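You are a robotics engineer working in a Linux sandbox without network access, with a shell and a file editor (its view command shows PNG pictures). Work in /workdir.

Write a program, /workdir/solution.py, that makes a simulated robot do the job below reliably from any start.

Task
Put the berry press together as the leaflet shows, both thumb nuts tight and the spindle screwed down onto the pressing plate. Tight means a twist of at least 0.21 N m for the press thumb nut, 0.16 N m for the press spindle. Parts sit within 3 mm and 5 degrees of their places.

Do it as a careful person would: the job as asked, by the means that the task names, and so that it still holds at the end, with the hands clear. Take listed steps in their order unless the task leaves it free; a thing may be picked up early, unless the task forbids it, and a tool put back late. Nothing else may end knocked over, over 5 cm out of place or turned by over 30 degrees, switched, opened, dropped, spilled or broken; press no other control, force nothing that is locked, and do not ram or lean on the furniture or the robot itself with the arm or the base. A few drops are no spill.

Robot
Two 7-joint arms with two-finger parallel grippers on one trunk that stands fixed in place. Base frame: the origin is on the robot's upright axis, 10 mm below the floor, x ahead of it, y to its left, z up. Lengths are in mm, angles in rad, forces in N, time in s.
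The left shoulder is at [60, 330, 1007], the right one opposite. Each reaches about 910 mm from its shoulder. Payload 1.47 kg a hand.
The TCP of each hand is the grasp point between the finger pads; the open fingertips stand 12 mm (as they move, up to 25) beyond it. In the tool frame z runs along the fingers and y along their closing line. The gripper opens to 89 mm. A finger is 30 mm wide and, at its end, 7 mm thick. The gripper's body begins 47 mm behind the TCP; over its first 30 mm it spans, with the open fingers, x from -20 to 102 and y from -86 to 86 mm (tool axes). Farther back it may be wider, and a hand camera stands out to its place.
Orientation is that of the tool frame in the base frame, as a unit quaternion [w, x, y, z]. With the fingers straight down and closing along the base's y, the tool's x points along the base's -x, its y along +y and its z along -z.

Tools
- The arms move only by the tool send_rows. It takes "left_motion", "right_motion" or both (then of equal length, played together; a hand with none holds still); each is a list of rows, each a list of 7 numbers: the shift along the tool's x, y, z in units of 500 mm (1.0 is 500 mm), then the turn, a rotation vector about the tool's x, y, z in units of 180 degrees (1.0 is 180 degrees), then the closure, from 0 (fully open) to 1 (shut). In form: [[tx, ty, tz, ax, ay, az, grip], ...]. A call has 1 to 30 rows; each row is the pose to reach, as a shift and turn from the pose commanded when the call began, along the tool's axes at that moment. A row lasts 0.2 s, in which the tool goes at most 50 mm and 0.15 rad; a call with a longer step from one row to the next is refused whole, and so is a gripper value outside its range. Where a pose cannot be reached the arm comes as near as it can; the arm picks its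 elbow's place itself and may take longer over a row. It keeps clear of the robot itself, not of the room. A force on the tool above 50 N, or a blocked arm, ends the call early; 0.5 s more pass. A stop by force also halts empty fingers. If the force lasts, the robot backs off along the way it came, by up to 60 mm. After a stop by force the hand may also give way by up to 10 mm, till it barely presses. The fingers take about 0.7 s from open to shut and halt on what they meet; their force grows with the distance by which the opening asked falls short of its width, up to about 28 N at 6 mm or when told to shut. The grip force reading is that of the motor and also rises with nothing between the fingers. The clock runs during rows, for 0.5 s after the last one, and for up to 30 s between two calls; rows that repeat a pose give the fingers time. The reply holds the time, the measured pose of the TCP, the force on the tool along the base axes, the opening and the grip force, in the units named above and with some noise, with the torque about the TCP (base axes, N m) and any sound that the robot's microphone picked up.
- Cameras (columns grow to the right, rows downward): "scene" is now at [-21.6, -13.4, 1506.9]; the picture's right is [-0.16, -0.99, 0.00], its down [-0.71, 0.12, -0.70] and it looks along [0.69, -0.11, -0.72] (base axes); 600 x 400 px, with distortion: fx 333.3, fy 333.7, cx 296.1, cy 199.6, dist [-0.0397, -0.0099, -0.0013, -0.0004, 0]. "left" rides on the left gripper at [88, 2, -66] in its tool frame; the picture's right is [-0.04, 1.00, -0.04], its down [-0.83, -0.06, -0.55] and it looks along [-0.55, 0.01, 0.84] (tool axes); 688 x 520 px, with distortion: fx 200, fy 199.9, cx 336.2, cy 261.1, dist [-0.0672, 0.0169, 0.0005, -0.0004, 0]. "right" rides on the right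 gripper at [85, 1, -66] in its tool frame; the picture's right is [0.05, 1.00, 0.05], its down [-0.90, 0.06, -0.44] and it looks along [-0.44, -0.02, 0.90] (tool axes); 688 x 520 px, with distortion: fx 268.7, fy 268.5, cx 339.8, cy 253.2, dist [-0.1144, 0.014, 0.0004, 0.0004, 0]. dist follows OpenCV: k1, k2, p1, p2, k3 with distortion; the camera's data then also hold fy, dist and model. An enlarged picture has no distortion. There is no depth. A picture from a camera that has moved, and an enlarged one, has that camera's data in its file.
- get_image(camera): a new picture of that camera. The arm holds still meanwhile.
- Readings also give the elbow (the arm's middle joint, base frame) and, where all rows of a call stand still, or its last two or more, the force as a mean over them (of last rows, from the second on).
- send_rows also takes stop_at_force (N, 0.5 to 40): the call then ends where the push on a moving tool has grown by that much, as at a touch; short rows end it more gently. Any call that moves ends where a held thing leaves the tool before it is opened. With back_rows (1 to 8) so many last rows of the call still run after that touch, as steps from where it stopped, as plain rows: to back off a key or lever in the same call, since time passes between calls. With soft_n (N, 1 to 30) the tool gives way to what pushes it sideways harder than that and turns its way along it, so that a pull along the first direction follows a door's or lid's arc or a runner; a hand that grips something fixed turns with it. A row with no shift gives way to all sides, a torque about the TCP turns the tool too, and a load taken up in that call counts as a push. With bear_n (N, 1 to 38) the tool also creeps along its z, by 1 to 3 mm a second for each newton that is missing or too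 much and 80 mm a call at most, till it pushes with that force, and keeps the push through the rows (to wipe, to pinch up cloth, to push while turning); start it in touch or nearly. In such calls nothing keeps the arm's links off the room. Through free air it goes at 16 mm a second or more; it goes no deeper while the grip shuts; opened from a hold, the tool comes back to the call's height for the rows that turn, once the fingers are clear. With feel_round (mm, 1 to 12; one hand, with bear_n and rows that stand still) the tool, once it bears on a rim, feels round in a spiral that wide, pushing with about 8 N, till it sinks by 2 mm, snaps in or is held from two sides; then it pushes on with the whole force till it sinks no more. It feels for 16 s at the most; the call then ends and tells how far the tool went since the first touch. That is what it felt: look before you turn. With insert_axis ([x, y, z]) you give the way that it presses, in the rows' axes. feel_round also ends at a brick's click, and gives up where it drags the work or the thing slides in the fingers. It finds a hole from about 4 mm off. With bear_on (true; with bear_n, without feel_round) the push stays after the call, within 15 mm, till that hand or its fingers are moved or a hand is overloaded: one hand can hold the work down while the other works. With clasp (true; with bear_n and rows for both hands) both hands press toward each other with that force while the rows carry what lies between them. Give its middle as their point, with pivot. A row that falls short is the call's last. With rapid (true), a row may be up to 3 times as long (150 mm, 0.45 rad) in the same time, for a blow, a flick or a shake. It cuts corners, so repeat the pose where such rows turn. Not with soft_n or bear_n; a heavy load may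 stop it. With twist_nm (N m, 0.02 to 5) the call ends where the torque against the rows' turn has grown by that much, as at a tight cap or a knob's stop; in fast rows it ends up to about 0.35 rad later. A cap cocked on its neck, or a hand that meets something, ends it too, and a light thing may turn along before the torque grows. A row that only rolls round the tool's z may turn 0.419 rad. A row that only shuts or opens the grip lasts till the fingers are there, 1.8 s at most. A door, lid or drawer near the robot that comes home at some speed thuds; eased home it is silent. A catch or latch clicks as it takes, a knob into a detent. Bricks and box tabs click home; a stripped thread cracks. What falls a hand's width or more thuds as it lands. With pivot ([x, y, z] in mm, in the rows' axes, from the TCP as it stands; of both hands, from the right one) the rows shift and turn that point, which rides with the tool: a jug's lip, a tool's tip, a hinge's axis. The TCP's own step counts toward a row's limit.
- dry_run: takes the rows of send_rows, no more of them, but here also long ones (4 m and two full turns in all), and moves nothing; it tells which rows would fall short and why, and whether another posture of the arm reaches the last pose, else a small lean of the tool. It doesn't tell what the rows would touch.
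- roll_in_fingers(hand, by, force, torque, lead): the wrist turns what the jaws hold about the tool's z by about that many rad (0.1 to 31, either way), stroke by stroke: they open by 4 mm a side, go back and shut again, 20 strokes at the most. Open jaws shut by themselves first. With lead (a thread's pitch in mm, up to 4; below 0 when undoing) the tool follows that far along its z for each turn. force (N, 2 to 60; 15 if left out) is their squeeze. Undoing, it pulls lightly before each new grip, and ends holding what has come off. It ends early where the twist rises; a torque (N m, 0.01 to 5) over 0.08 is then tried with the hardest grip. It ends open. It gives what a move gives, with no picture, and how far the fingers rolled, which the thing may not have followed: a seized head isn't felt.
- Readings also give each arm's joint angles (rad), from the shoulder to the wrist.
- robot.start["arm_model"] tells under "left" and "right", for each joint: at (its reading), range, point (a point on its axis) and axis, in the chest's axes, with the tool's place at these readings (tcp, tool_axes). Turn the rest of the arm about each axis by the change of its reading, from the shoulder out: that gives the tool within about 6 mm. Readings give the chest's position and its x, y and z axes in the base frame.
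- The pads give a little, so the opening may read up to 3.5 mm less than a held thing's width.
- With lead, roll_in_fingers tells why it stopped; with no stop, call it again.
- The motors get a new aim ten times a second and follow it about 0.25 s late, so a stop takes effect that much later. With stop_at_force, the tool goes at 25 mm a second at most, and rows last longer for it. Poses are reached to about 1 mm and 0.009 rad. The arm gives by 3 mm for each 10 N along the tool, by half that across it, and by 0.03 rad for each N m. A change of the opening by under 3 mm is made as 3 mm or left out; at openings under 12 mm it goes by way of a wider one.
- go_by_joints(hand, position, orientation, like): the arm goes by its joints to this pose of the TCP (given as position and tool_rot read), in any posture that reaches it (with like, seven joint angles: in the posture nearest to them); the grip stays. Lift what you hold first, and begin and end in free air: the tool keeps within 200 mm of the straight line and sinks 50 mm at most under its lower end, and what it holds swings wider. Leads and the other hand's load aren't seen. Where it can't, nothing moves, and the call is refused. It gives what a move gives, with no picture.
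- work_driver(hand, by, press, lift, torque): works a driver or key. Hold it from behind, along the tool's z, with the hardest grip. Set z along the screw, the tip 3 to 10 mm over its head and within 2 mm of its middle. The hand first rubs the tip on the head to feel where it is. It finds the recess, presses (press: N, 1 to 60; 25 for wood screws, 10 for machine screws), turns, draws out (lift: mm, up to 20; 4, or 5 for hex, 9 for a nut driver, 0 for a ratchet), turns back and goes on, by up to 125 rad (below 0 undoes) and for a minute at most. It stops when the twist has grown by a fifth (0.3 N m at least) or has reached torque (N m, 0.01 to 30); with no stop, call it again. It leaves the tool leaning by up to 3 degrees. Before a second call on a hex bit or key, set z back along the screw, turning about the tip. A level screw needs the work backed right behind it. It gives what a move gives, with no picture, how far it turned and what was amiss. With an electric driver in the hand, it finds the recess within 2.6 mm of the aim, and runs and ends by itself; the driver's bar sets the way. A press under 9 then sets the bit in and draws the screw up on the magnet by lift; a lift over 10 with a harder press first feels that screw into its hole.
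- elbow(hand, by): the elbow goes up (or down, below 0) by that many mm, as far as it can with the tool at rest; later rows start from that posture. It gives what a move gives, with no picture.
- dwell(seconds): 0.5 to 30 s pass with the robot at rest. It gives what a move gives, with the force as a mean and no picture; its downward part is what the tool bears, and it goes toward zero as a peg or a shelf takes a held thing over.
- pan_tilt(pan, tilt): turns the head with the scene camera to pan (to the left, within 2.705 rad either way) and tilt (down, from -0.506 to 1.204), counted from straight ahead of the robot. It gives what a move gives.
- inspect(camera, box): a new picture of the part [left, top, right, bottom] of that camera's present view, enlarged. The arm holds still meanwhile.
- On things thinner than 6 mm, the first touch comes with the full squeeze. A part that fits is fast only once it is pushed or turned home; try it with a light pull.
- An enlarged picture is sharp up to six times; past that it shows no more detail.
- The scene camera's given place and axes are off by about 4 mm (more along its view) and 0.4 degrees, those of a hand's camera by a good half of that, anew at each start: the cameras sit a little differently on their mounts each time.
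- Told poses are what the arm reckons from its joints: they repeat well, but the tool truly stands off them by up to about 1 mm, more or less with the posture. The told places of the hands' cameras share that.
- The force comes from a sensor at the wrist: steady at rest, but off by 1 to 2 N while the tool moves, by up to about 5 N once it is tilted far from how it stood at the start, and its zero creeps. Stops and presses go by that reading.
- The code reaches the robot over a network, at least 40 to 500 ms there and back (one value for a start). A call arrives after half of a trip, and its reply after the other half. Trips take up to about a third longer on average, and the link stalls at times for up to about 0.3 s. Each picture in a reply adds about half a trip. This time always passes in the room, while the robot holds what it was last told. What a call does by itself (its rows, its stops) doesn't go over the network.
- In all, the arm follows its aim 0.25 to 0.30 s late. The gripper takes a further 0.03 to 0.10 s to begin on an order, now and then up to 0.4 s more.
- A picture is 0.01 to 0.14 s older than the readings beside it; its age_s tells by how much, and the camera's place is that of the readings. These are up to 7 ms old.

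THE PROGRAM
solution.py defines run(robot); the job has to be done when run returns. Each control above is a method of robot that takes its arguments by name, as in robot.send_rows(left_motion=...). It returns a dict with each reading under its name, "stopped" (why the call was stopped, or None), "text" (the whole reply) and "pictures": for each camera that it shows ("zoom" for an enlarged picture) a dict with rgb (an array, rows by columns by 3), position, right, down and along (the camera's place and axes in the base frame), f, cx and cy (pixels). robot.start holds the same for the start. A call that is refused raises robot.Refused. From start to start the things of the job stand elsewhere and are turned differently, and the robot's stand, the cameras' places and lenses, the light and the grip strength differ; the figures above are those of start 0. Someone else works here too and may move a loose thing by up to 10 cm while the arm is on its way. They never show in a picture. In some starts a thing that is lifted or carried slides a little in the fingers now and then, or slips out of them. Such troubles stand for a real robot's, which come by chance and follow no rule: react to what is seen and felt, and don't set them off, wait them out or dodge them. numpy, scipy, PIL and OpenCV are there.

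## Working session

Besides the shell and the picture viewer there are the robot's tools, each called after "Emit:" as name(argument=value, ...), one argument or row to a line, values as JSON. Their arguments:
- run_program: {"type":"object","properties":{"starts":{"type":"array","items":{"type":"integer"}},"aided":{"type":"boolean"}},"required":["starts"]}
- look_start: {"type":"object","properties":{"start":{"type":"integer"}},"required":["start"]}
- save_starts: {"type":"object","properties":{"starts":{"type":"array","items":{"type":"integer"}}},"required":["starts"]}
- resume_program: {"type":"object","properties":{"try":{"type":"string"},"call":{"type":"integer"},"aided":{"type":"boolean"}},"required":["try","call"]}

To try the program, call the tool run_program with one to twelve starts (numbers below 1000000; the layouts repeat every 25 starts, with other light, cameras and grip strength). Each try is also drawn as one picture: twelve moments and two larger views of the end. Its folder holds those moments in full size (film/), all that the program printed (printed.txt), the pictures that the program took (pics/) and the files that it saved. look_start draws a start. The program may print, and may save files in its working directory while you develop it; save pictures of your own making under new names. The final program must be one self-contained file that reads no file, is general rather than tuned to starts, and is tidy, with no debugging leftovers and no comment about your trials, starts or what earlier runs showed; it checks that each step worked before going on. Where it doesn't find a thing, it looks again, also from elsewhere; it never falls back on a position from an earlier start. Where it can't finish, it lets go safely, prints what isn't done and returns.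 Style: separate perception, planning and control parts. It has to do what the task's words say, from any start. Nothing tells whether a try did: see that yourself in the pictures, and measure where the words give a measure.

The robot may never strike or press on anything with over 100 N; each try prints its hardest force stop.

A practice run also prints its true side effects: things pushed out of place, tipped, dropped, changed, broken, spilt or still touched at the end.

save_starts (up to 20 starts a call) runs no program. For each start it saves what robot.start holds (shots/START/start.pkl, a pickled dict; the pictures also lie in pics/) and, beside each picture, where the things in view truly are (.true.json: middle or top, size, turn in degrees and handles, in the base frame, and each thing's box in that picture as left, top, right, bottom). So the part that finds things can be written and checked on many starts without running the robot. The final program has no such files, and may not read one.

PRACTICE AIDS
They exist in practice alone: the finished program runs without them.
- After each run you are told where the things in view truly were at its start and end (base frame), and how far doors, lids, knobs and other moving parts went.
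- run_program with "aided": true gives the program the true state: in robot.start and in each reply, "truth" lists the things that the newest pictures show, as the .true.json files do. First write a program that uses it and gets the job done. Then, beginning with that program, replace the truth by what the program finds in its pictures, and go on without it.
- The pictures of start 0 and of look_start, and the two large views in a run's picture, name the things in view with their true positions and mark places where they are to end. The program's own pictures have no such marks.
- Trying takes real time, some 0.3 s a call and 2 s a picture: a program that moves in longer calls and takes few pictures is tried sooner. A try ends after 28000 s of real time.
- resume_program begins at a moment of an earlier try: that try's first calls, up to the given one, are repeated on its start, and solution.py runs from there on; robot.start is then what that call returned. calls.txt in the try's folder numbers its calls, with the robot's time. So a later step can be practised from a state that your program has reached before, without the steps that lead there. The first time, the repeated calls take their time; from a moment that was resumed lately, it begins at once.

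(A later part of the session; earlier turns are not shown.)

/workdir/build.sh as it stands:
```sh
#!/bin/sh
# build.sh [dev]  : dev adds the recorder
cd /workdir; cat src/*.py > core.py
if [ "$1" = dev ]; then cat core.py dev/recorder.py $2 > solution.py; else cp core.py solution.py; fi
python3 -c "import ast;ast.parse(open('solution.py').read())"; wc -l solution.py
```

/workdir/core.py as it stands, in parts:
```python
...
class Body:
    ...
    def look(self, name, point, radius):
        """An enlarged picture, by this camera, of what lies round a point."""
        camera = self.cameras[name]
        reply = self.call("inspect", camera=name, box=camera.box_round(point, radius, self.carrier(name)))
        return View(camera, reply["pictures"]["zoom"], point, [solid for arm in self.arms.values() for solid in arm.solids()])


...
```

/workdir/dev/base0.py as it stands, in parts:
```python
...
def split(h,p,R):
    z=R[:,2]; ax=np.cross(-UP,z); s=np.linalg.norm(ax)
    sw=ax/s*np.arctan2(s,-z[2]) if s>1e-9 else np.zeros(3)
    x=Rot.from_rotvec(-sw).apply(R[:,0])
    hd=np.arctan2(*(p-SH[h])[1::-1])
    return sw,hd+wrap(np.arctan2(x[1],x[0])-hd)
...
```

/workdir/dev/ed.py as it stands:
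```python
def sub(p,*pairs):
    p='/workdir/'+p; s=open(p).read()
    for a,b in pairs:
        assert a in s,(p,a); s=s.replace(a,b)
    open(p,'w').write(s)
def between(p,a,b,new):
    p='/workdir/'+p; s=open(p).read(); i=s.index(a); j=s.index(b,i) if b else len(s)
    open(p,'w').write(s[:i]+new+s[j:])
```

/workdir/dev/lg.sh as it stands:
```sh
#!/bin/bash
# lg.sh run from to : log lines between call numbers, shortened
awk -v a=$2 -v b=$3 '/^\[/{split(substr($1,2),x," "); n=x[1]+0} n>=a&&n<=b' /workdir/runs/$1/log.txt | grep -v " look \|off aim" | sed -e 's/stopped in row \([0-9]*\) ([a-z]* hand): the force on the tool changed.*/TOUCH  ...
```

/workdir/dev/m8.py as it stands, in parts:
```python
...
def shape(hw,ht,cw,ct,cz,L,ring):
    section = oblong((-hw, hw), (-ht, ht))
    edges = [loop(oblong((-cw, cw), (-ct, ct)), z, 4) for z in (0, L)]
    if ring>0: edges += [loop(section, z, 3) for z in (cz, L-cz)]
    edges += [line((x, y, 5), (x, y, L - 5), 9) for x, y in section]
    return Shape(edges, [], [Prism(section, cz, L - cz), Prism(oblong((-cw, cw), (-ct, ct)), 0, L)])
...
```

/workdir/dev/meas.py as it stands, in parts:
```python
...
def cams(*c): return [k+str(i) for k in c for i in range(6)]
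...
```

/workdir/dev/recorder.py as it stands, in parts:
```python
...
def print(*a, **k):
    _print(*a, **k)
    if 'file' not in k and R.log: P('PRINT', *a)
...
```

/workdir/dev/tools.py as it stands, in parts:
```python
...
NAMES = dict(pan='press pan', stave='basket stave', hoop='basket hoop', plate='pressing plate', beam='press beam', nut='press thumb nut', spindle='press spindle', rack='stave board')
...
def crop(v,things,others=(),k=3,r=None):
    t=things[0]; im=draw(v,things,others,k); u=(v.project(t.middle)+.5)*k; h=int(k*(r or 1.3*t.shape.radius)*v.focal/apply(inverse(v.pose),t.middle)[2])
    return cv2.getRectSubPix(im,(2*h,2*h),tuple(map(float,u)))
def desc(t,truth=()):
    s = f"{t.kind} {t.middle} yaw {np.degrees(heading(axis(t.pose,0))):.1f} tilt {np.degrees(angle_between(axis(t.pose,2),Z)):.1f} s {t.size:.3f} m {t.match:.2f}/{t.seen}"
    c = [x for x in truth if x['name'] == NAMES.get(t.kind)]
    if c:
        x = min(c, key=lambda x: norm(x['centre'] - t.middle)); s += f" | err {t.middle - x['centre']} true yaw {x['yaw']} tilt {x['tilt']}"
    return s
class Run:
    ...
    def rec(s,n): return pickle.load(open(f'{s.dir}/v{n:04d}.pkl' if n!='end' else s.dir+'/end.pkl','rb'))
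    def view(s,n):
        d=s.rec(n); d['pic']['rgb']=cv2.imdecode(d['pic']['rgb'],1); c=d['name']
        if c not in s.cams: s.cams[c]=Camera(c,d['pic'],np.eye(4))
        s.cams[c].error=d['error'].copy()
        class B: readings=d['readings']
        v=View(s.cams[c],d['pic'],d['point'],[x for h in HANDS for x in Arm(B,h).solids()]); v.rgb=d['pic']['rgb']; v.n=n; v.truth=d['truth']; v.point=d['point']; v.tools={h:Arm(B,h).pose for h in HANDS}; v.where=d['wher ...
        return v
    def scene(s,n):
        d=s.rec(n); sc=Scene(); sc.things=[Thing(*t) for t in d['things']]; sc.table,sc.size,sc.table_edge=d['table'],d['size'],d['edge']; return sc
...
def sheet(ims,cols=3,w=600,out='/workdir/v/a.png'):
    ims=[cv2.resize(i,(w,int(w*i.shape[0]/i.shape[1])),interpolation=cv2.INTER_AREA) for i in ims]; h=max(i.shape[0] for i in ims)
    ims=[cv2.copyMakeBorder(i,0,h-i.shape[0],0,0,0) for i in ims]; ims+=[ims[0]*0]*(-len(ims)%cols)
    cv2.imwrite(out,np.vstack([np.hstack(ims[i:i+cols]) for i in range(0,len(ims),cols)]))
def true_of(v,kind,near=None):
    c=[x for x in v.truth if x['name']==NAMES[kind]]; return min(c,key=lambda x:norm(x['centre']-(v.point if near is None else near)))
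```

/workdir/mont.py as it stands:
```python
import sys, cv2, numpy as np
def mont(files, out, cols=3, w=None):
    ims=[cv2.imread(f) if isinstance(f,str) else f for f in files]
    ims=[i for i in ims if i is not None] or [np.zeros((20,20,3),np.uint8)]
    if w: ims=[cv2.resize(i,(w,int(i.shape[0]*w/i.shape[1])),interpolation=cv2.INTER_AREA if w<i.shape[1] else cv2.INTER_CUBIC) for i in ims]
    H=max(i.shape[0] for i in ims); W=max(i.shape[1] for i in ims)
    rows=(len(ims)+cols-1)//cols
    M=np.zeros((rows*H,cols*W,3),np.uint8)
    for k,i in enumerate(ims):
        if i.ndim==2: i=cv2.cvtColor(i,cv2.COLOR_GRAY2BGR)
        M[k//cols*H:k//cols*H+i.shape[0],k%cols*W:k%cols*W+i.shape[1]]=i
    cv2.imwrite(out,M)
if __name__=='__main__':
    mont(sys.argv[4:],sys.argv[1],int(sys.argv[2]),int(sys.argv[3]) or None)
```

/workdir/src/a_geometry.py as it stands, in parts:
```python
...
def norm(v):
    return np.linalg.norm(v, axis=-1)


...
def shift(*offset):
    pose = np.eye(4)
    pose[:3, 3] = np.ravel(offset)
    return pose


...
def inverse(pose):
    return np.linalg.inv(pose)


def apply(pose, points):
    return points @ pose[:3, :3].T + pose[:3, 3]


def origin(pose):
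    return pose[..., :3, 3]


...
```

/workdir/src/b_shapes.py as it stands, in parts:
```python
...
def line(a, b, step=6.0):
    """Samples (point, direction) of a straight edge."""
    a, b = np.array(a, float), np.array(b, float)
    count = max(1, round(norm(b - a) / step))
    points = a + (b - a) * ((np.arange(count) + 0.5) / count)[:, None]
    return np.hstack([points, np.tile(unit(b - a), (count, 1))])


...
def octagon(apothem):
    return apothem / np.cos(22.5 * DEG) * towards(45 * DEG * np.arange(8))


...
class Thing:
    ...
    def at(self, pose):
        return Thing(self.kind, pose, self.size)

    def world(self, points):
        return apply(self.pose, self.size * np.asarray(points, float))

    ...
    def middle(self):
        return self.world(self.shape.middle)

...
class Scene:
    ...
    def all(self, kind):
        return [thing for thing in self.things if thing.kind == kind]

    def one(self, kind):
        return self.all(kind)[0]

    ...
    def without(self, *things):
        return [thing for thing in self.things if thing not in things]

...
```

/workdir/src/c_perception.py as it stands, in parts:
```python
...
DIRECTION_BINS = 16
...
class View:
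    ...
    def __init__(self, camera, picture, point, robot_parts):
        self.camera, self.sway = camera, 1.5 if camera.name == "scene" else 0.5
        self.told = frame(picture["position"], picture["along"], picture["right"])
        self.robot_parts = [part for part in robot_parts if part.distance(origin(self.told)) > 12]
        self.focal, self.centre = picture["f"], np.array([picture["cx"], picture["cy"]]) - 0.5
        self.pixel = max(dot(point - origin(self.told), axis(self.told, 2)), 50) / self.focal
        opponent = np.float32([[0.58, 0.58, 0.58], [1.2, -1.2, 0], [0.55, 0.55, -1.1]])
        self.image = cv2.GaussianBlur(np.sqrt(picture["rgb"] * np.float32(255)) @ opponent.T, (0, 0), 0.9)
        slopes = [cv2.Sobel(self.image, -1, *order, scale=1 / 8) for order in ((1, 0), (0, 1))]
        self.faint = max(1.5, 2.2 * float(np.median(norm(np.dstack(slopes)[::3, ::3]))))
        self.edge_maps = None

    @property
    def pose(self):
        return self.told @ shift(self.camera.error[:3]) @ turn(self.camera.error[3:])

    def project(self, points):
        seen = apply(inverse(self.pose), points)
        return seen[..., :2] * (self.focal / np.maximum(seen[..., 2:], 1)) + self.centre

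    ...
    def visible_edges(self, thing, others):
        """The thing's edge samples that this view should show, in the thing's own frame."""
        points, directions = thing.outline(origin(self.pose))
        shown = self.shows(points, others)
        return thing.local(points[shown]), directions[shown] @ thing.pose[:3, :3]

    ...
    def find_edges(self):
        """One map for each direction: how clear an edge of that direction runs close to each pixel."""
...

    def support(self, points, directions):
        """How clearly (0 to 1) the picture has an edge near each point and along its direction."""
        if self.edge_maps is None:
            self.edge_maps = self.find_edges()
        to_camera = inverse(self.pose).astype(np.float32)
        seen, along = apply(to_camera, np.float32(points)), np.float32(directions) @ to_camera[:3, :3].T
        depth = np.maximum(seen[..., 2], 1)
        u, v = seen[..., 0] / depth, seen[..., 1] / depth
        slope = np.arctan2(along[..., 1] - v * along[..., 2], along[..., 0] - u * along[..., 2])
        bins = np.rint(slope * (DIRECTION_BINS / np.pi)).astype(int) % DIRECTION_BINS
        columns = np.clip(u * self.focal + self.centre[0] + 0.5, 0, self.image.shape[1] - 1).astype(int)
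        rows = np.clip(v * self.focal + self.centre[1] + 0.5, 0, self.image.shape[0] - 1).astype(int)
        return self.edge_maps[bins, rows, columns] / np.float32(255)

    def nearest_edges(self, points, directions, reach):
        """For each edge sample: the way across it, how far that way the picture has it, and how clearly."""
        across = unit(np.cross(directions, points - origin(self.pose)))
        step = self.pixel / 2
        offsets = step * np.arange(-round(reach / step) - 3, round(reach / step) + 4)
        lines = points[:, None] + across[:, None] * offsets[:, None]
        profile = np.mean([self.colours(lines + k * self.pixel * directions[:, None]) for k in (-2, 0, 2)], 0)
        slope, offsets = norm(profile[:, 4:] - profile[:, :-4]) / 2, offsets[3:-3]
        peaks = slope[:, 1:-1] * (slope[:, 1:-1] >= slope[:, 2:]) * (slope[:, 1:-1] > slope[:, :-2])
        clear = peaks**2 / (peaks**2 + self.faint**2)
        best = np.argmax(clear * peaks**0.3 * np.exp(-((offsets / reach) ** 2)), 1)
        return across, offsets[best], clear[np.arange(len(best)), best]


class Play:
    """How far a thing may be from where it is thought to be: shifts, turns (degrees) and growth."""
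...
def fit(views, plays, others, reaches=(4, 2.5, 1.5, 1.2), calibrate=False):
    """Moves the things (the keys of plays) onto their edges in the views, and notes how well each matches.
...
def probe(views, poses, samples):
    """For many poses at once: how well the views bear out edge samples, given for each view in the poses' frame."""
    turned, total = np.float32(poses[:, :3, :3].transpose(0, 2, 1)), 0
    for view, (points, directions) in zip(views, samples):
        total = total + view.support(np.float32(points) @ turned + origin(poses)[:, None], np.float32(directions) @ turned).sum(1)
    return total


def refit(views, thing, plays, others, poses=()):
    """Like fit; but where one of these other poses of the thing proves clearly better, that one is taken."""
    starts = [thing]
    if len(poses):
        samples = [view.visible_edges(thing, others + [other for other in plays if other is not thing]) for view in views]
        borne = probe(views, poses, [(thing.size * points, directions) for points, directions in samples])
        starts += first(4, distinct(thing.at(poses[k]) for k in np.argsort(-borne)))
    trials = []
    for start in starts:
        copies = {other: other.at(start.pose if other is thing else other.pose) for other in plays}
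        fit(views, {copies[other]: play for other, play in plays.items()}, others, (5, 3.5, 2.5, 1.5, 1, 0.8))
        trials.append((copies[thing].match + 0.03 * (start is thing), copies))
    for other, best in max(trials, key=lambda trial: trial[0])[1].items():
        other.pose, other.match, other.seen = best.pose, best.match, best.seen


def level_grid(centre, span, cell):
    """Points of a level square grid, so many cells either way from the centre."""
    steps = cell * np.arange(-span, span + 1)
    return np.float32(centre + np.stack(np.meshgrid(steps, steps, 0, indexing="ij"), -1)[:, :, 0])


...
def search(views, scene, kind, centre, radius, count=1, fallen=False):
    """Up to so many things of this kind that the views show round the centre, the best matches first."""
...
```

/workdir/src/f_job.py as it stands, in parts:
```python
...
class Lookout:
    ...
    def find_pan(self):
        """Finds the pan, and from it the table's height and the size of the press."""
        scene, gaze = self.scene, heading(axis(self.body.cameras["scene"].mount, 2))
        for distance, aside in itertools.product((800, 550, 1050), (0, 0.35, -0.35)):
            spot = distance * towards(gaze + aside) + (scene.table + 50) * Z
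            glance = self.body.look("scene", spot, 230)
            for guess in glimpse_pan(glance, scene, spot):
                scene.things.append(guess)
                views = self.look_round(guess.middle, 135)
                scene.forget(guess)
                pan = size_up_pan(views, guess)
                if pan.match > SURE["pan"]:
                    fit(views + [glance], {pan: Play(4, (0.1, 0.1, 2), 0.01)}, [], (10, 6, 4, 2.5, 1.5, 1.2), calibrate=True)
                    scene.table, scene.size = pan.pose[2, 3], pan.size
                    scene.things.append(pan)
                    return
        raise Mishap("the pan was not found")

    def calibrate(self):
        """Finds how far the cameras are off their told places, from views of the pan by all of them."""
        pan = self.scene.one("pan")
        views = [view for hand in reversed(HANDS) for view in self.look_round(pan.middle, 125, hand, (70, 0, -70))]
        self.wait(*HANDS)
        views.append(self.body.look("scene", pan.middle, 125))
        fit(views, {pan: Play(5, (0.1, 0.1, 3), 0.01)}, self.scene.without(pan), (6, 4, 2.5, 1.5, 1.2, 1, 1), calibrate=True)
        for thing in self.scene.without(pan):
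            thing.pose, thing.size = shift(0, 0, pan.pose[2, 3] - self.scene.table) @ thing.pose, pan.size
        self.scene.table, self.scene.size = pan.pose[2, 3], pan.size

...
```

View /workdir/v/a.png

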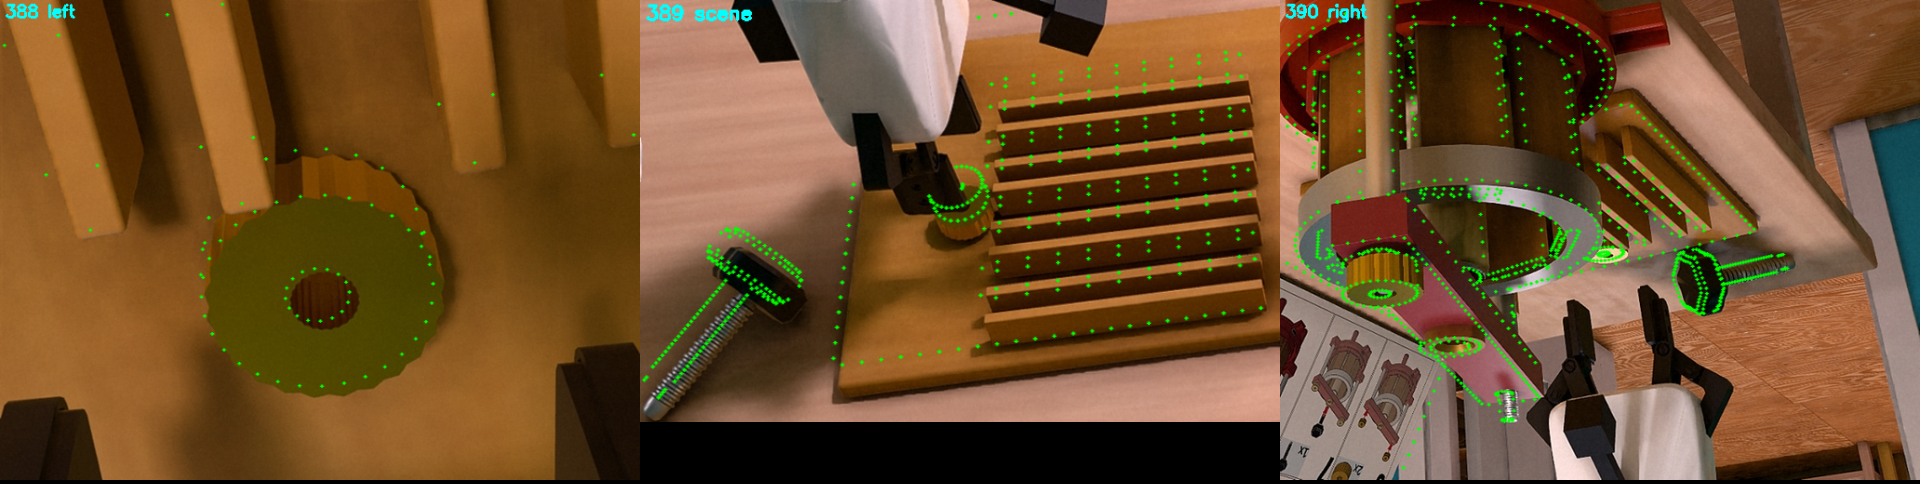

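```bash
cd /workdir && dev/lg.sh 022_start0 436 448 170; echo; dev/lg.sh 022_start2 437 447 170; echo; dev/lg.sh 022_start8 486 496 170
```

```text
[438 1018s] refit 0.5s [436, 437, 438]
 nut [ 598.1 -199. 944.1] yaw 81.3 tilt 0.2 s 0.994 m 0.67/199 | err [-0.9 -1. 0.1] true yaw 120.0 tilt 0
 beam [614.3 -94.9 930.1] yaw 171.3 tilt 0.2 s 0.994 m 0.78/261 | err [-0.7 -0.9 0.1] true yaw -99.0 tilt 0
[438 1018s] plan_move 0.2s spindle [656.5 308.9 770.9] yaw -17.9 tilt 66.2 s 0.994 m 0.67/470 | err [ 9.5 -0.1 -2.1] true yaw 160.0 tilt 66 -> left tilt -24 w 47 goal [61
[439 1025s] s right 20 [409.4, -485.2, 1073.5] F [-0.4, 0.3, -0.2] gap 44.9 
[440 1026s] s right 1 [400.0, -499.7, 1076.6] F [-0.1, 0.1, 0.0] gap 44.9 
[441 1028s] s right 2 [400.1, -499.7, 1076.6] F [0.0, 0.0, 0.2] gap 88.8 
[442 1032s] s left 16 [674.5, 242.8, 824.5] F [0.6, 0.0, 0.4] gap 64.3 
[445 1032s] refit 0.0s [443, 444, 445]
 spindle [654.7 308.6 770.9] yaw -17.3 tilt 66.7 s 0.994 m 0.29/252 | err [ 7.7 -0.4 -2.1] true yaw 160.0 tilt 66
[446 1036s] s left 2 {8} [672.0, 242.2, 824.9] F [0.7, 0.1, 0.2] gap 64.3 
[447 1037s] s left 2 {8} [672.5, 242.0, 823.9] F [0.7, 0.1, 0.3] gap 64.3 
[448 1039s] s left 9 {5} [667.1, 256.2, 808.0] F [0.5, 0.0, 0.4] gap 64.8 TOUCH 7
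[448 1039s] PRINT the fingers met something on their way to the spindle; looking again

[439 1096s] refit 0.5s [437, 438, 439]
 nut [597.4 31.7 933.4] yaw 61.0 tilt 0.8 s 0.962 m 0.73/191 | err [ 0.4 -0.3 -0.6] true yaw 2.0 tilt 0
 beam [606.5 -69.6 919.8] yaw -175.2 tilt 0.2 s 0.962 m 0.84/265 | err [ 0.5 0.4 -1.2] true yaw -85.0 tilt 0
[439 1096s] plan_move 0.2s spindle [668.8 394.8 760.4] yaw -176.5 tilt 75.8 s 0.962 m 0.66/473 | err [-17.2 -6.2 -0.6] true yaw 6.0 tilt 76 -> left tilt -16 w 46 goal [60
[440 1103s] s left 20 [632.7, 466.4, 910.9] F [-1.1, -0.3, 0.0] gap 63.2 
[441 1105s] s left 4 [633.1, 465.7, 795.9] F [-1.2, -0.1, 0.1] gap 63.2 
[444 1105s] refit 0.0s [442, 443, 444]
 spindle [668.5 394.9 760.3] yaw -176.3 tilt 75.9 s 0.962 m 0.29/449 | err [-17.5 -6.1 -0.7] true yaw 6.0 tilt 76
[445 1107s] s left 2 {8} [631.6, 465.8, 794.6] F [-1.1, -0.2, -0.2] gap 63.2 
[446 1108s] s left 2 {8} [631.7, 465.7, 795.8] F [-1.3, -0.4, -0.2] gap 63.2 
[447 1110s] s left 9 {5} [643.3, 445.0, 781.8] F [-1.6, 0.7, 0.3] gap 63.2 TOUCH 8
[447 1110s] PRINT the fingers met something on their way to the spindle; looking again

[486 992s] s right 20 [414.7, -534.5, 1069.6] F [1.3, 0.0, 0.0] gap 44.8 
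[487 993s] s right 2 [399.5, -558.2, 1075.9] F [0.8, 0.1, 0.3] gap 44.8 
[488 995s] s right 2 [399.6, -558.7, 1076.3] F [0.6, 0.2, 0.0] gap 88.4 
[489 1000s] s left 20 [524.5, 250.2, 907.7] F [0.1, 0.7, -0.2] gap 64.1 
[490 1002s] s left 9 [580.5, 137.9, 830.7] F [0.1, 0.8, -0.2] gap 64.1 
[493 1002s] refit 0.0s [491, 492, 493]
 spindle [539.8 173.4 771.4] yaw 12.8 tilt 67.5 s 0.980 m 0.29/343 | err [-3.2 -7.6 0.4] true yaw 82.0 tilt 66
[494 1003s] s left 2 {8} [581.3, 138.2, 831.1] F [0.0, 0.7, -0.2] gap 64.1 
[495 1004s] s left 2 {8} [581.2, 138.2, 829.8] F [-0.1, 0.8, -0.1] gap 64.1 
[496 1006s] s left 8 {5} [574.7, 142.6, 814.7] F [0.2, 0.7, -0.2] gap 64.1 TOUCH 6
[496 1006s] PRINT the fingers met something on their way to the spindle; looking again
```

```bash
cd /workdir/dev && cat > moved.py <<'EOF'
# moved.py run name : when did the true thing move
from tools import *
for run in sys.argv[2:]:
    r=Run(run); last=None; print(run)
    for n in r.ns:
        d=r.rec(n); c=sorted((tuple(t['centre']),t['yaw'],t['tilt']) for t in d['truth'] if t['name']==NAMES[sys.argv[1]])
        if c and (last is None or (len(c)==len(last) and norm(np.array([x[0] for x in c])-np.array([x[0] for x in last])).max()>1.8)): print('  ',n,d['where'][-30:],c); last=c
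EOF
python3 moved.py spindle 022_start0 022_start2 022_start8 | awk '/^022/{k=0} k++<4'; grep "plan_move" ../runs/022_start[028]/log.txt | grep nut | cut -c1-220
```

```text
022_start0
   3 survey>find_pan [((656.0, 309.0, 772.0), 106.0, 66)]
   97 put>measure_held>measure>watch [((647.0, 308.0, 772.0), 157.0, 66)]
   474 put>measure_held>measure>watch [((615.0, -94.0, 1000.0), -171.0, 1)]
022_start2
   3 survey>find_pan [((668.0, 395.0, 761.0), -62.0, 76)]
   101 put>measure_held>measure>watch [((686.0, 401.0, 761.0), 6.0, 76)]
   452 o_step>recover>find>look_round [((688.0, 398.0, 760.0), 5.0, 76)]
022_start8
   3 survey>find_pan [((537.0, 174.0, 771.0), 133.0, 66)]
   117 put>measure_held>measure>watch [((543.0, 181.0, 771.0), 82.0, 66)]
   500 o_step>recover>find>look_round [((537.0, 179.0, 771.0), 82.0, 66)]
../runs/022_start0/log.txt:[339 624s] plan_move 0.1s nut [597.8 334.9 756.4] yaw -180.0 tilt 0.7 s 0.994 m 0.78/191 | err [ 0.8 -0.1 -1.6] true yaw -88.0 tilt 0 -> left tilt 0 w 29 goal [631.    7.5 946. ] on pan
../runs/022_start0/log.txt:[376 802s] plan_move 0.2s nut [591.  274.7 768.2] yaw 180.0 tilt 1.6 s 0.994 m 0.77/192 | err [-0.  -0.3 -1.8] true yaw -139.0 tilt 0 -> left tilt 24 w 29 goal [ 598.3 -198.3  945.8] on pan
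../runs/022_start2/log.txt:[351 634s] plan_move 0.1s nut [563.3 368.3 752.7] yaw 180.0 tilt 1.0 s 0.962 m 0.75/186 | err [ 1.3  0.3 -0.3] true yaw -73.0 tilt 0 -> left tilt 24 w 28 goal [ 614.9 -170.5  934.5] on pan
../runs/022_start2/log.txt:[401 877s] plan_move 0.2s nut [730.  348.  764.1] yaw 180.0 tilt 0.5 s 0.962 m 0.79/181 | err [-0.   0.   0.1] true yaw -8.0 tilt 0 -> left tilt 0 w 28 goal [598.1  30.6 934.5] on pan
../runs/022_start8/log.txt:[385 614s] plan_move 0.2s nut [648.6 142.9 767.5] yaw 180.0 tilt 2.1 s 0.980 m 0.71/186 | err [ 1.6 -2.1 -0.5] true yaw -55.0 tilt 0 -> left tilt 8 w 29 goal [609.2 -91.3 940.9] on pan
../runs/022_start8/log.txt:[427 801s] plan_move 0.1s nut [553.  234.6 754.9] yaw 180.0 tilt 0.5 s 0.980 m 0.72/191 | err [ 2.  -1.4 -1.1] true yaw 133.0 tilt 0 -> right tilt 16 w 29 goal [ 564.8 -291.9  940.9] on pan
```

```bash
cd /workdir/dev && cat > q1.py <<'EOF'
from tools import *
r=Run('022_start1'); sc=r.scene(529); t=[t for t in sc.all('nut') if t.middle[1]<230][0]
sheet([crop(r.view(n),[t],sc.things,5,45) for n in (514,516,518,521)],4,450)
EOF
python3 q1.py
```

```text
(no output)
```

View /workdir/v/a.png

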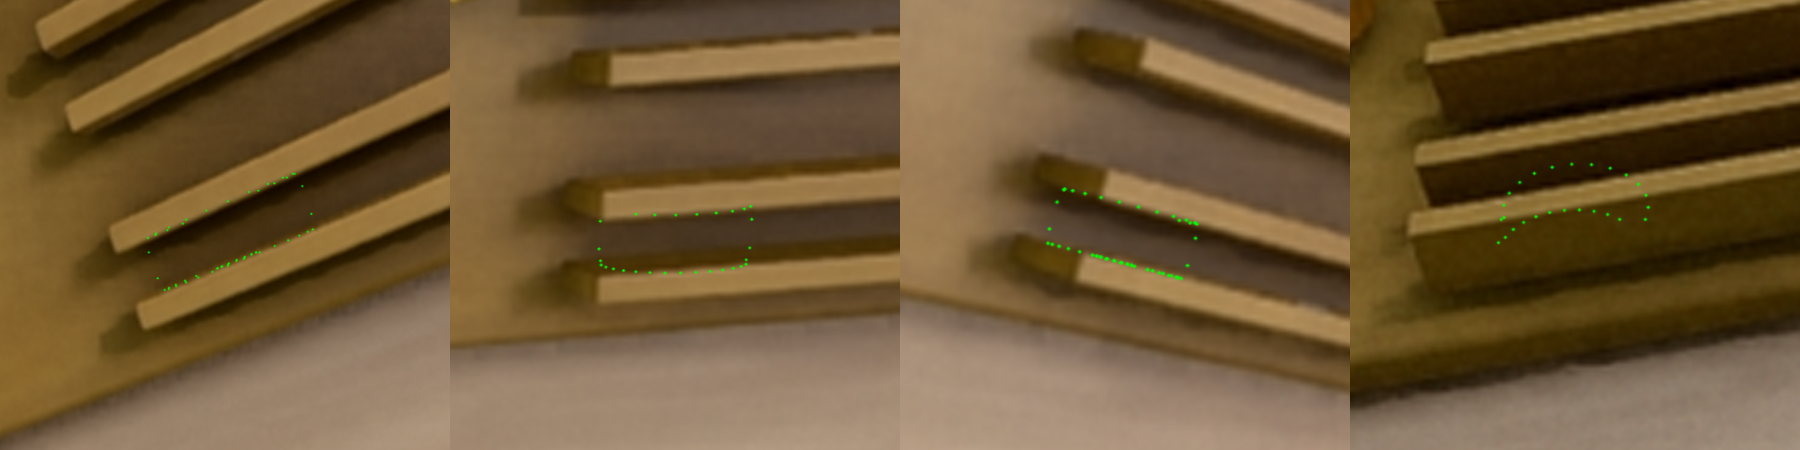

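```bash
cd /workdir/dev
cat > q2.py <<'EOF'
from tools import *
r=Run('022_start1')
for n in (3,12,68,284,283,466):
    p=r.rec(n)['pic']; print(n,r.rec(n)['name'],np.round(p['along'],3).tolist(),p['f'],p['cx'],p['cy'],[k for k in p])
EOF
python3 q2.py
```

```text
3 scene [0.786, -0.116, -0.608] 934.4 310.9 125.6 ['position', 'right', 'down', 'along', 'f', 'cx', 'cy', 'age_s', 'rgb']
12 scene [0.786, -0.116, -0.608] 889.3 572.9 50.6 ['position', 'right', 'down', 'along', 'f', 'cx', 'cy', 'age_s', 'rgb']
68 scene [0.786, -0.116, -0.608] 1368.0 330.9 -41.0 ['position', 'right', 'down', 'along', 'f', 'cx', 'cy', 'age_s', 'rgb']
284 scene [0.786, -0.116, -0.608] 1388.3 295.5 18.4 ['position', 'right', 'down', 'along', 'f', 'cx', 'cy', 'age_s', 'rgb']
283 right [-0.188, -0.41, -0.892] 478.9 397.6 184.0 ['position', 'right', 'down', 'along', 'f', 'cx', 'cy', 'age_s', 'rgb']
466 left [-0.514, 0.31, -0.8] 778.1 319.0 176.7 ['position', 'right', 'down', 'along', 'f', 'cx', 'cy', 'age_s', 'rgb']
```

```bash
cd /workdir/dev && cat > e1.py <<'EOF'
from ed import *
sub('src/c_perception.py',
('''        self.edge_maps = None

    @property''','''        self.edge_maps = self.known_edges = None

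    @property'''),
('''def refit(views, thing, plays''','''def line_up(view, thing, others):
    """Corrects roughly which way the view's camera looks, so that a known thing falls on its edges in the picture."""
    points, directions = view.visible_edges(thing, others)
    offsets = level_grid(np.zeros(3), 24, 1.5).reshape(-1, 3)
    poses = np.array([shift(view.pose[:3, :3] @ offset) @ thing.pose for offset in offsets])
    best = offsets[probe([view], poses, [(thing.size * points, directions)]).argmax()]
    view.camera.error[3:] += np.cross(best, Z) / norm(thing.middle - origin(view.pose))


def refit(views, thing, plays'''),
('''        return across, offsets[best], clear[np.arange(len(best)), best]''',
'''        worth = self.worth(self.cells(points + across * offsets[best, None], directions))
        return across, offsets[best], worth * clear[np.arange(len(best)), best]'''))
between('src/c_perception.py','    def support(self','    def nearest_edges','''    def cells(self, points, directions):
        """Where edge samples fall in the maps: (direction, row, column)."""
        to_camera = inverse(self.pose).astype(np.float32)
        seen, along = apply(to_camera, np.float32(points)), np.float32(directions) @ to_camera[:3, :3].T
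        depth = np.maximum(seen[..., 2], 1)
        u, v = seen[..., 0] / depth, seen[..., 1] / depth
        slope = np.arctan2(along[..., 1] - v * along[..., 2], along[..., 0] - u * along[..., 2])
        bins = np.rint(slope * (DIRECTION_BINS / np.pi)).astype(int) % DIRECTION_BINS
        columns = np.clip(u * self.focal + self.centre[0] + 0.5, 0, self.image.shape[1] - 1).astype(int)
        rows = np.clip(v * self.focal + self.centre[1] + 0.5, 0, self.image.shape[0] - 1).astype(int)
        return bins, rows, columns

    def discount(self, things):
        """From now on, the edges of these things count for little as a sign of any other."""
        self.known_edges = np.zeros((DIRECTION_BINS, *self.image.shape[:2]), np.uint8)
        for thing in things:
            points, directions = self.visible_edges(thing, [other for other in things if other is not thing])
            points, directions = thing.world(points), directions @ thing.pose[:3, :3].T
            ends = np.rint(self.project(np.stack([points - 9 * directions, points + 9 * directions], 1))).astype(int)
            for k, (a, b) in zip(self.cells(points, directions)[0], ends.tolist()):
                for near in (k - 1, k, k + 1):
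                    cv2.line(self.known_edges[near % DIRECTION_BINS], a, b, 1, int(3 / self.pixel) + 1)

    def worth(self, cells):
        return np.float32(1 if self.known_edges is None else 1 - 0.6 * self.known_edges[cells])

    def support(self, points, directions):
        """How clearly (0 to 1) the picture has an edge near each point and along its direction."""
        if self.edge_maps is None:
            self.edge_maps = self.find_edges()
        cells = self.cells(points, directions)
        return self.edge_maps[cells] * (self.worth(cells) / 255)

''')
between('src/f_job.py','                    fit(views + [glance], {pan','                    scene.table, scene.size = pan.pose','''                    line_up(glance, pan, [])
                    fit(views + [glance], {pan: Play(4, (0.1, 0.1, 2), 0.01)}, [], (6, 4, 2.5, 1.5, 1.2), calibrate=True)
''')
sub('src/f_job.py',('''        views.append(self.body.look("scene", pan.middle, 125))
''','''        views.append(self.body.look("scene", pan.middle, 125))
        line_up(views[-1], pan, self.scene.without(pan))
'''))
EOF
python3 e1.py && cd .. && ./build.sh dev && cd dev && cat > q3.py <<'EOF'
# redo the calibration offline
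from tools import *
def recal(r):
    ns=[n for n in r.ns if 'calibrate' in r.rec(n)['where']]
    vs=[r.view(n) for n in ns]; sc=r.scene(ns[0]); pan=sc.one('pan'); vs[-1].camera.error[:]=0
    line_up(vs[-1],pan,sc.without(pan)); e0=vs[-1].camera.error[3:]*1000
    fit(vs,{pan:Play(5,(.1,.1,3),.01)},sc.without(pan),(6,4,2.5,1.5,1.2,1,1),calibrate=True)
    return {n:c.error.copy() for n,c in r.cams.items()},e0,pan,vs
if __name__=='__main__':
  for d in sorted(glob.glob('../runs/02[02]_*')):
    r=Run(d[8:]); E,e0,pan,vs=recal(r); p=pan.at(pan.pose); fit(vs[-1:],{p:Play(.1,.1)},[])
    print(d[8:],e0,E['scene'][:3],E['scene'][3:]*1000,f'{p.match:.2f}',desc(pan,vs[-1].truth)[45:100],true_of(vs[-1],'pan')['size'])
    pickle.dump(E,open(r.dir+'/recal.pkl','wb'))
EOF
python3 q3.py
```

```text
1853 solution.py
020_start1 [-9.7  9.7  0. ] [ 4.   3.  -1.8] [-4.9  6.9  2.4] 0.86 .928 m 0.86/2274 | err [-0.2  0.1 12.9] true yaw -98.0  [219.0, 193.0, 188.0]
020_start10 [0. 0. 0.] [-0.  -0.6  5.5] [-0.  -0.1 -1.8] 0.87 918 m 0.83/2288 | err [ 0.7 -0.4 13.8] true yaw -84.0 t [218.0, 192.0, 187.0]
020_start3 [ 6.6 -3.3  0. ] [-0.3 -1.3  4.2] [ 5.1 -3.6  2.2] 0.87  s 0.982 m 0.84/2272 | err [-0.3  0.6 13.8] true yaw -1 [233.0, 205.0, 200.0]
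020_start5 [-1.7  1.7  0. ] [ 0.6 -0.7  3.1] [-2.4  1.3  1.9] 0.86  s 0.945 m 0.86/2299 | err [-0.3 -0.8 13.3] true yaw -1 [223.0, 197.0, 192.0]
022_start0 [3.3 1.7 0. ] [-0.  -1.4  2.8] [2.6 2.8 3.1] 0.84 .993 m 0.83/2270 | err [-0.1 -0.8 14.5] true yaw -99.0  [234.0, 206.0, 201.0]
022_start1 [-8.1  9.7  0. ] [ 4.2  2.9 -1.9] [-5.2  6.7  2.3] 0.86 .929 m 0.86/2283 | err [-0.5 -0.1 12.6] true yaw -100.0 [219.0, 193.0, 188.0]
022_start2 [-8.3  0.   0. ] [0.2 2.9 0.6] [-4.2 -0.8  2.4] 0.87 962 m 0.87/2284 | err [ 0.9  0.2 13.4] true yaw -85.0 t [228.0, 201.0, 196.0]
022_start4 [15.1 -8.4  0. ] [-2.3 -3.3  0.7] [10.3 -3.1 -3. ] 0.87 .969 m 0.84/2270 | err [ 0.5  0.4 14.4] true yaw -98.0  [228.0, 201.0, 196.0]
022_start6 [3.3 0.  0. ] [-0.8 -2.9  1. ] [0.7 1.4 1.1] 0.87 0.919 m 0.79/2293 | err [ 0.3 -0.1 12.7] true yaw -103. [218.0, 192.0, 188.0]
022_start7 [-1.6 -8.1  0. ] [-3.5  2.6 -7.2] [ 2.  -1.9 -0.1] 0.84  s 0.937 m 0.82/2287 | err [-0.1  0.1 13.3] true yaw -1 [221.0, 195.0, 190.0]
022_start8 [ 0.  -3.4  0. ] [-1.   1.1  0.1] [ 0.9 -2.6  0.4] 0.88  s 0.980 m 0.84/2270 | err [ 0.3 -0.5 13.1] true yaw -1 [232.0, 204.0, 199.0]
022_start9 [-5.  -3.3  0. ] [-0.   0.8  2.8] [-2.1 -2.4  6. ] 0.86 .935 m 0.82/2277 | err [ 0.7  0.  14.2] true yaw -93.0  [220.0, 194.0, 189.0]
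```

```bash
cd /workdir/dev && cat > q4.py <<'EOF'
from tools import *
for run,ns,kind in (('022_start1',(514,516,518,521),'nut'),('022_start4',(396,398,400,403),'nut'),('022_start0',(452,454,456,459),'spindle'),('022_start1',(347,349,351,354),'stave')):
  r=Run(run); E=pickle.load(open(r.dir+'/recal.pkl','rb'))
  ns=[n for n in r.ns if ns[0]-1<=n][:4]
  for disc in (0,1):
    sc=r.scene(ns[0]); vs=[r.view(n) for n in ns]
    for n,c in r.cams.items(): c.error=E[n]
    t=time.time()
    if disc:
        for v in vs: v.discount(sc.things)
    t1=time.time()-t
    f=search(vs,sc,kind,vs[0].point,160,3,True); print(run,ns,disc,f'{t1:.1f} {time.time()-t:.1f}')
    for t in f: print('   ',desc(t,vs[-1].truth))
EOF
python3 q4.py; cat > stat1.py <<'EOF'
import re,glob,collections,sys,numpy as np
S=collections.defaultdict(list)
for d in sorted(glob.glob('/workdir/runs/'+sys.argv[1])):
    where='';k=0
    for l in open(d+'/log.txt'):
        if ' look ' in l: where=l.split()[-1]
        m=re.match(r'\[(\d+) \d+s\] (\w+)',l)
        if m: op=m[2];n=m[1];k=0
        m=re.match(r'\s+(\w+) \[.*m ([\d.]+)/(\d+) \| err \[(.*?)\]',l)
        if m and op in('refit','fit','search'):
            w=next((x for x in('take','measure_held','check_seated','screw_down','find_pan_again','calibrate','find_pan','find') if x in where),where)
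            e=np.array(m[4].split(),float)
            if m[1]=='pan': e[2]=0
            S[op,w,m[1],k if op=='refit' else 0].append((float(m[2])*(int(m[3])+10)/max(int(m[3]),1),d[-8:]+':'+n,round(np.linalg.norm(e),1),int(m[3])));k+=1
for key in sorted(S):
    good=sorted(x for x in S[key] if x[2]<4); bad=sorted((x for x in S[key] if x[2]>=4),reverse=True)
    print(*key,len(good),'med %.2f'%np.median([x[0] for x in good] or [0]),'low',[(round(x[0],2),x[1][-6:],x[3]) for x in good[:2]],'| bad',[(round(x[0],2),x[1][-6:],x[2].item()) for x in bad[:2]])
EOF
python3 stat1.py '022_start[026789]'
```

```text
022_start1 [514, 516, 518, 521] 0 0.0 7.6
    nut [634.3 365.7 741.1] yaw 180.0 tilt 1.2 s 0.932 m 0.76/252 | err [ 0.3 -0.3  0.1] true yaw -102.0 tilt 0
    nut [565.3 205.8 802.6] yaw -178.2 tilt 86.4 s 0.932 m 0.64/298 | err [-60.7 -59.2  50.6] true yaw -170.0 tilt 0
    nut [585.5 205.1 756.3] yaw 2.4 tilt 90.4 s 0.932 m 0.62/248 | err [-40.5 -59.9   4.3] true yaw -170.0 tilt 0
022_start1 [514, 516, 518, 521] 1 0.2 10.0
    nut [634.3 365.7 741.1] yaw 180.0 tilt 1.2 s 0.932 m 0.76/252 | err [ 0.3 -0.3  0.1] true yaw -102.0 tilt 0
    nut [561.4 205.5 785.1] yaw -178.5 tilt 87.0 s 0.932 m 0.50/289 | err [-64.6 -59.5  33.1] true yaw -170.0 tilt 0
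    nut [598.5 212.4 778.9] yaw 1.0 tilt 93.2 s 0.932 m 0.50/281 | err [-27.5 -52.6  26.9] true yaw -170.0 tilt 0
022_start4 [396, 398, 400, 403] 0 0.0 7.4
    nut [604.4 264.9 749.2] yaw -180.0 tilt 0.4 s 0.965 m 0.75/249 | err [ 0.4 -0.1  0.2] true yaw -25.0 tilt 0
    nut [620.9 150.9 777. ] yaw 11.4 tilt 86.1 s 0.965 m 0.53/336 | err [  16.9 -114.1   28. ] true yaw -25.0 tilt 0
    nut [528.8 188.4 777.2] yaw 2.1 tilt 91.2 s 0.965 m 0.49/275 | err [-75.2 -76.6  28.2] true yaw -25.0 tilt 0
022_start4 [396, 398, 400, 403] 1 0.2 10.4
    nut [604.4 264.9 749.3] yaw -180.0 tilt 0.8 s 0.965 m 0.75/250 | err [ 0.4 -0.1  0.3] true yaw -25.0 tilt 0
    nut [617.7 183.3 777.5] yaw 1.9 tilt 92.4 s 0.965 m 0.46/288 | err [ 13.7 -81.7  28.5] true yaw -25.0 tilt 0
022_start0 [453, 455, 457, 460] 0 0.0 10.8
    spindle [648.9 308.9 771.3] yaw -53.4 tilt 66.5 s 0.994 m 0.70/624 | err [ 0.9 -0.1 -0.7] true yaw 160.0 tilt 67
022_start0 [453, 455, 457, 460] 1 0.2 14.1
    spindle [648.9 308.8 771.4] yaw -53.4 tilt 66.4 s 0.994 m 0.69/623 | err [ 0.9 -0.2 -0.6] true yaw 160.0 tilt 67
022_start1 [348, 350, 352, 354] 0 0.0 4.1
    stave [571.4 115.4 789.7] yaw -86.7 tilt 0.0 s 0.932 m 0.77/352 | err [-0.6 -0.6 -1.3] true yaw 94.0 tilt 0
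    stave [609.4 177.6 768.5] yaw -4.1 tilt 90.9 s 0.932 m 0.53/278 | err [ 37.4  61.6 -22.5] true yaw 94.0 tilt 0
    stave [568.  183.3 782.8] yaw -97.2 tilt 89.6 s 0.932 m 0.49/363 | err [-4.  67.3 -8.2] true yaw 94.0 tilt 0
022_start1 [348, 350, 352, 354] 1 0.2 4.7
    stave [571.4 115.4 789.7] yaw -86.8 tilt 0.0 s 0.932 m 0.63/352 | err [-0.6 -0.6 -1.3] true yaw 94.0 tilt 0
    stave [563.4 114.5 818.3] yaw -89.0 tilt 0.0 s 0.932 m 0.34/352 | err [-8.6 -1.5 27.3] true yaw 94.0 tilt 0
fit calibrate pan 0 6 med 0.83 low [(0.79, 'rt6:67', 2293), (0.82, 'rt7:66', 2287)] | bad []
fit find_pan pan 0 5 med 0.82 low [(0.78, 'art6:9', 1347), (0.79, 'art9:9', 1343)] | bad [(0.73, 'art7:9', 4.0)]
fit find_pan_again beam 0 6 med 0.86 low [(0.82, 't6:504', 322), (0.83, 't7:498', 312)] | bad []
fit find_pan_again hoop 0 6 med 0.87 low [(0.84, 't6:504', 261), (0.86, 't8:550', 267)] | bad []
fit find_pan_again nut 0 12 med 0.80 low [(0.68, 't6:504', 190), (0.72, 't9:472', 190)] | bad []
fit find_pan_again pan 0 30 med 0.70 low [(0.35, 'rt7:47', 1001), (0.43, 'rt9:47', 1007)] | bad [(0.7, 'rt8:74', 9.1), (0.59, 'rt8:46', 8.0)]
fit find_pan_again plate 0 6 med 0.70 low [(0.65, 't6:504', 101), (0.68, 't0:506', 99)] | bad []
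fit find_pan_again spindle 0 6 med 0.87 low [(0.81, 't6:504', 344), (0.84, 't9:472', 337)] | bad []
fit find_pan_again stave 0 48 med 0.66 low [(0.45, 't8:550', 100), (0.52, 't9:472', 42)] | bad []
refit check_seated beam 0 6 med 0.85 low [(0.83, 't6:345', 439), (0.85, 't0:339', 431)] | bad []
refit check_seated beam 1 6 med 0.79 low [(0.72, 't7:477', 252), (0.77, 't0:485', 284)] | bad []
refit check_seated hoop 0 7 med 0.90 low [(0.86, 't8:340', 316), (0.86, 't7:323', 306)] | bad []
refit check_seated nut 0 12 med 0.78 low [(0.73, 't6:371', 204), (0.74, 't9:378', 205)] | bad []
refit check_seated pan 1 79 med 0.77 low [(0.67, 't6:437', 200), (0.69, 't7:369', 360)] | bad []
refit check_seated plate 0 6 med 0.71 low [(0.63, 't6:322', 176), (0.69, 't7:346', 183)] | bad []
refit check_seated rack 1 1 med 0.66 low [(0.66, 't8:270', 378)] | bad []
refit check_seated spindle 0 6 med 0.71 low [(0.61, 't7:477', 291), (0.68, 't0:485', 311)] | bad []
refit check_seated stave 0 49 med 0.74 low [(0.53, 't8:126', 210), (0.61, 't0:247', 184)] | bad []
refit measure_held beam 0 6 med 0.85 low [(0.83, 't6:338', 380), (0.84, 't0:332', 376)] | bad []
refit measure_held beam 1 6 med 0.76 low [(0.74, 't6:472', 314), (0.75, 't7:470', 265)] | bad []
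refit measure_held hoop 0 7 med 0.85 low [(0.84, 't6:292', 281), (0.84, 't8:332', 277)] | bad []
refit measure_held nut 0 23 med 0.72 low [(0.58, 't6:406', 88), (0.61, 't7:432', 81)] | bad []
refit measure_held pan 1 91 med 0.75 low [(0.62, 't6:406', 185), (0.64, 't6:415', 193)] | bad []
refit measure_held plate 0 6 med 0.68 low [(0.64, 't6:313', 262), (0.65, 't8:353', 267)] | bad []
refit measure_held rack 1 1 med 0.66 low [(0.66, 't8:261', 395)] | bad []
refit measure_held spindle 0 6 med 0.70 low [(0.54, 't7:470', 213), (0.61, 't6:472', 241)] | bad []
refit measure_held stave 0 49 med 0.74 low [(0.48, 't6:199', 130), (0.53, 't0:240', 135)] | bad [(0.51, 't0:165', 4.0)]
refit screw_down beam 1 18 med 0.81 low [(0.75, 't0:500', 361), (0.78, 't8:544', 366)] | bad []
refit screw_down nut 0 12 med 0.76 low [(0.7, 't9:388', 201), (0.7, 't0:438', 199)] | bad []
refit screw_down spindle 0 6 med 0.73 low [(0.68, 't6:498', 375), (0.72, 't8:544', 379)] | bad []
refit take beam 0 6 med 0.82 low [(0.75, 't9:335', 419), (0.79, 't7:350', 314)] | bad []
refit take hoop 0 7 med 0.85 low [(0.77, 't0:279', 246), (0.78, 't6:281', 270)] | bad []
refit take nut 0 12 med 0.82 low [(0.65, 't6:395', 165), (0.72, 't0:381', 176)] | bad []
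refit take plate 0 6 med 0.78 low [(0.67, 't0:300', 265), (0.68, 't9:312', 295)] | bad []
refit take spindle 0 6 med 0.68 low [(0.65, 't6:461', 372), (0.66, 't8:512', 366)] | bad [(0.3, 't0:445', 8.0), (0.3, 't8:493', 8.3)]
refit take stave 0 49 med 0.76 low [(0.56, 't8:277', 203), (0.6, 't8:202', 216)] | bad []
search find beam 0 10 med 0.91 low [(0.88, 'rt6:29', 522), (0.89, 'rt7:29', 522)] | bad [(0.94, 'rt8:15', 8.2), (0.92, 'rt7:14', 38.5)]
search find hoop 0 7 med 0.87 low [(0.82, 'rt9:29', 339), (0.84, 'rt6:29', 347)] | bad [(0.93, 'rt6:14', 9.1), (0.89, 'rt8:15', 6.5)]
search find nut 0 12 med 0.81 low [(0.68, 'rt6:80', 188), (0.75, 't8:105', 186)] | bad []
search find plate 0 7 med 0.84 low [(0.78, 'rt6:29', 337), (0.8, 'rt9:29', 318)] | bad [(0.86, 'rt8:15', 4.1), (0.85, 'rt6:14', 11.2)]
search find rack 0 10 med 0.58 low [(0.48, 'rt2:21', 877), (0.48, 'rt0:21', 866)] | bad [(0.5, 'rt8:22', 4.6), (0.43, 'rt7:21', 6.3)]
search find spindle 0 9 med 0.68 low [(0.62, 'rt7:79', 458), (0.64, 't8:507', 584)] | bad []
search find stave 0 48 med 0.78 low [(0.63, 'rt6:74', 236), (0.68, 'rt6:74', 265)] | bad []
```

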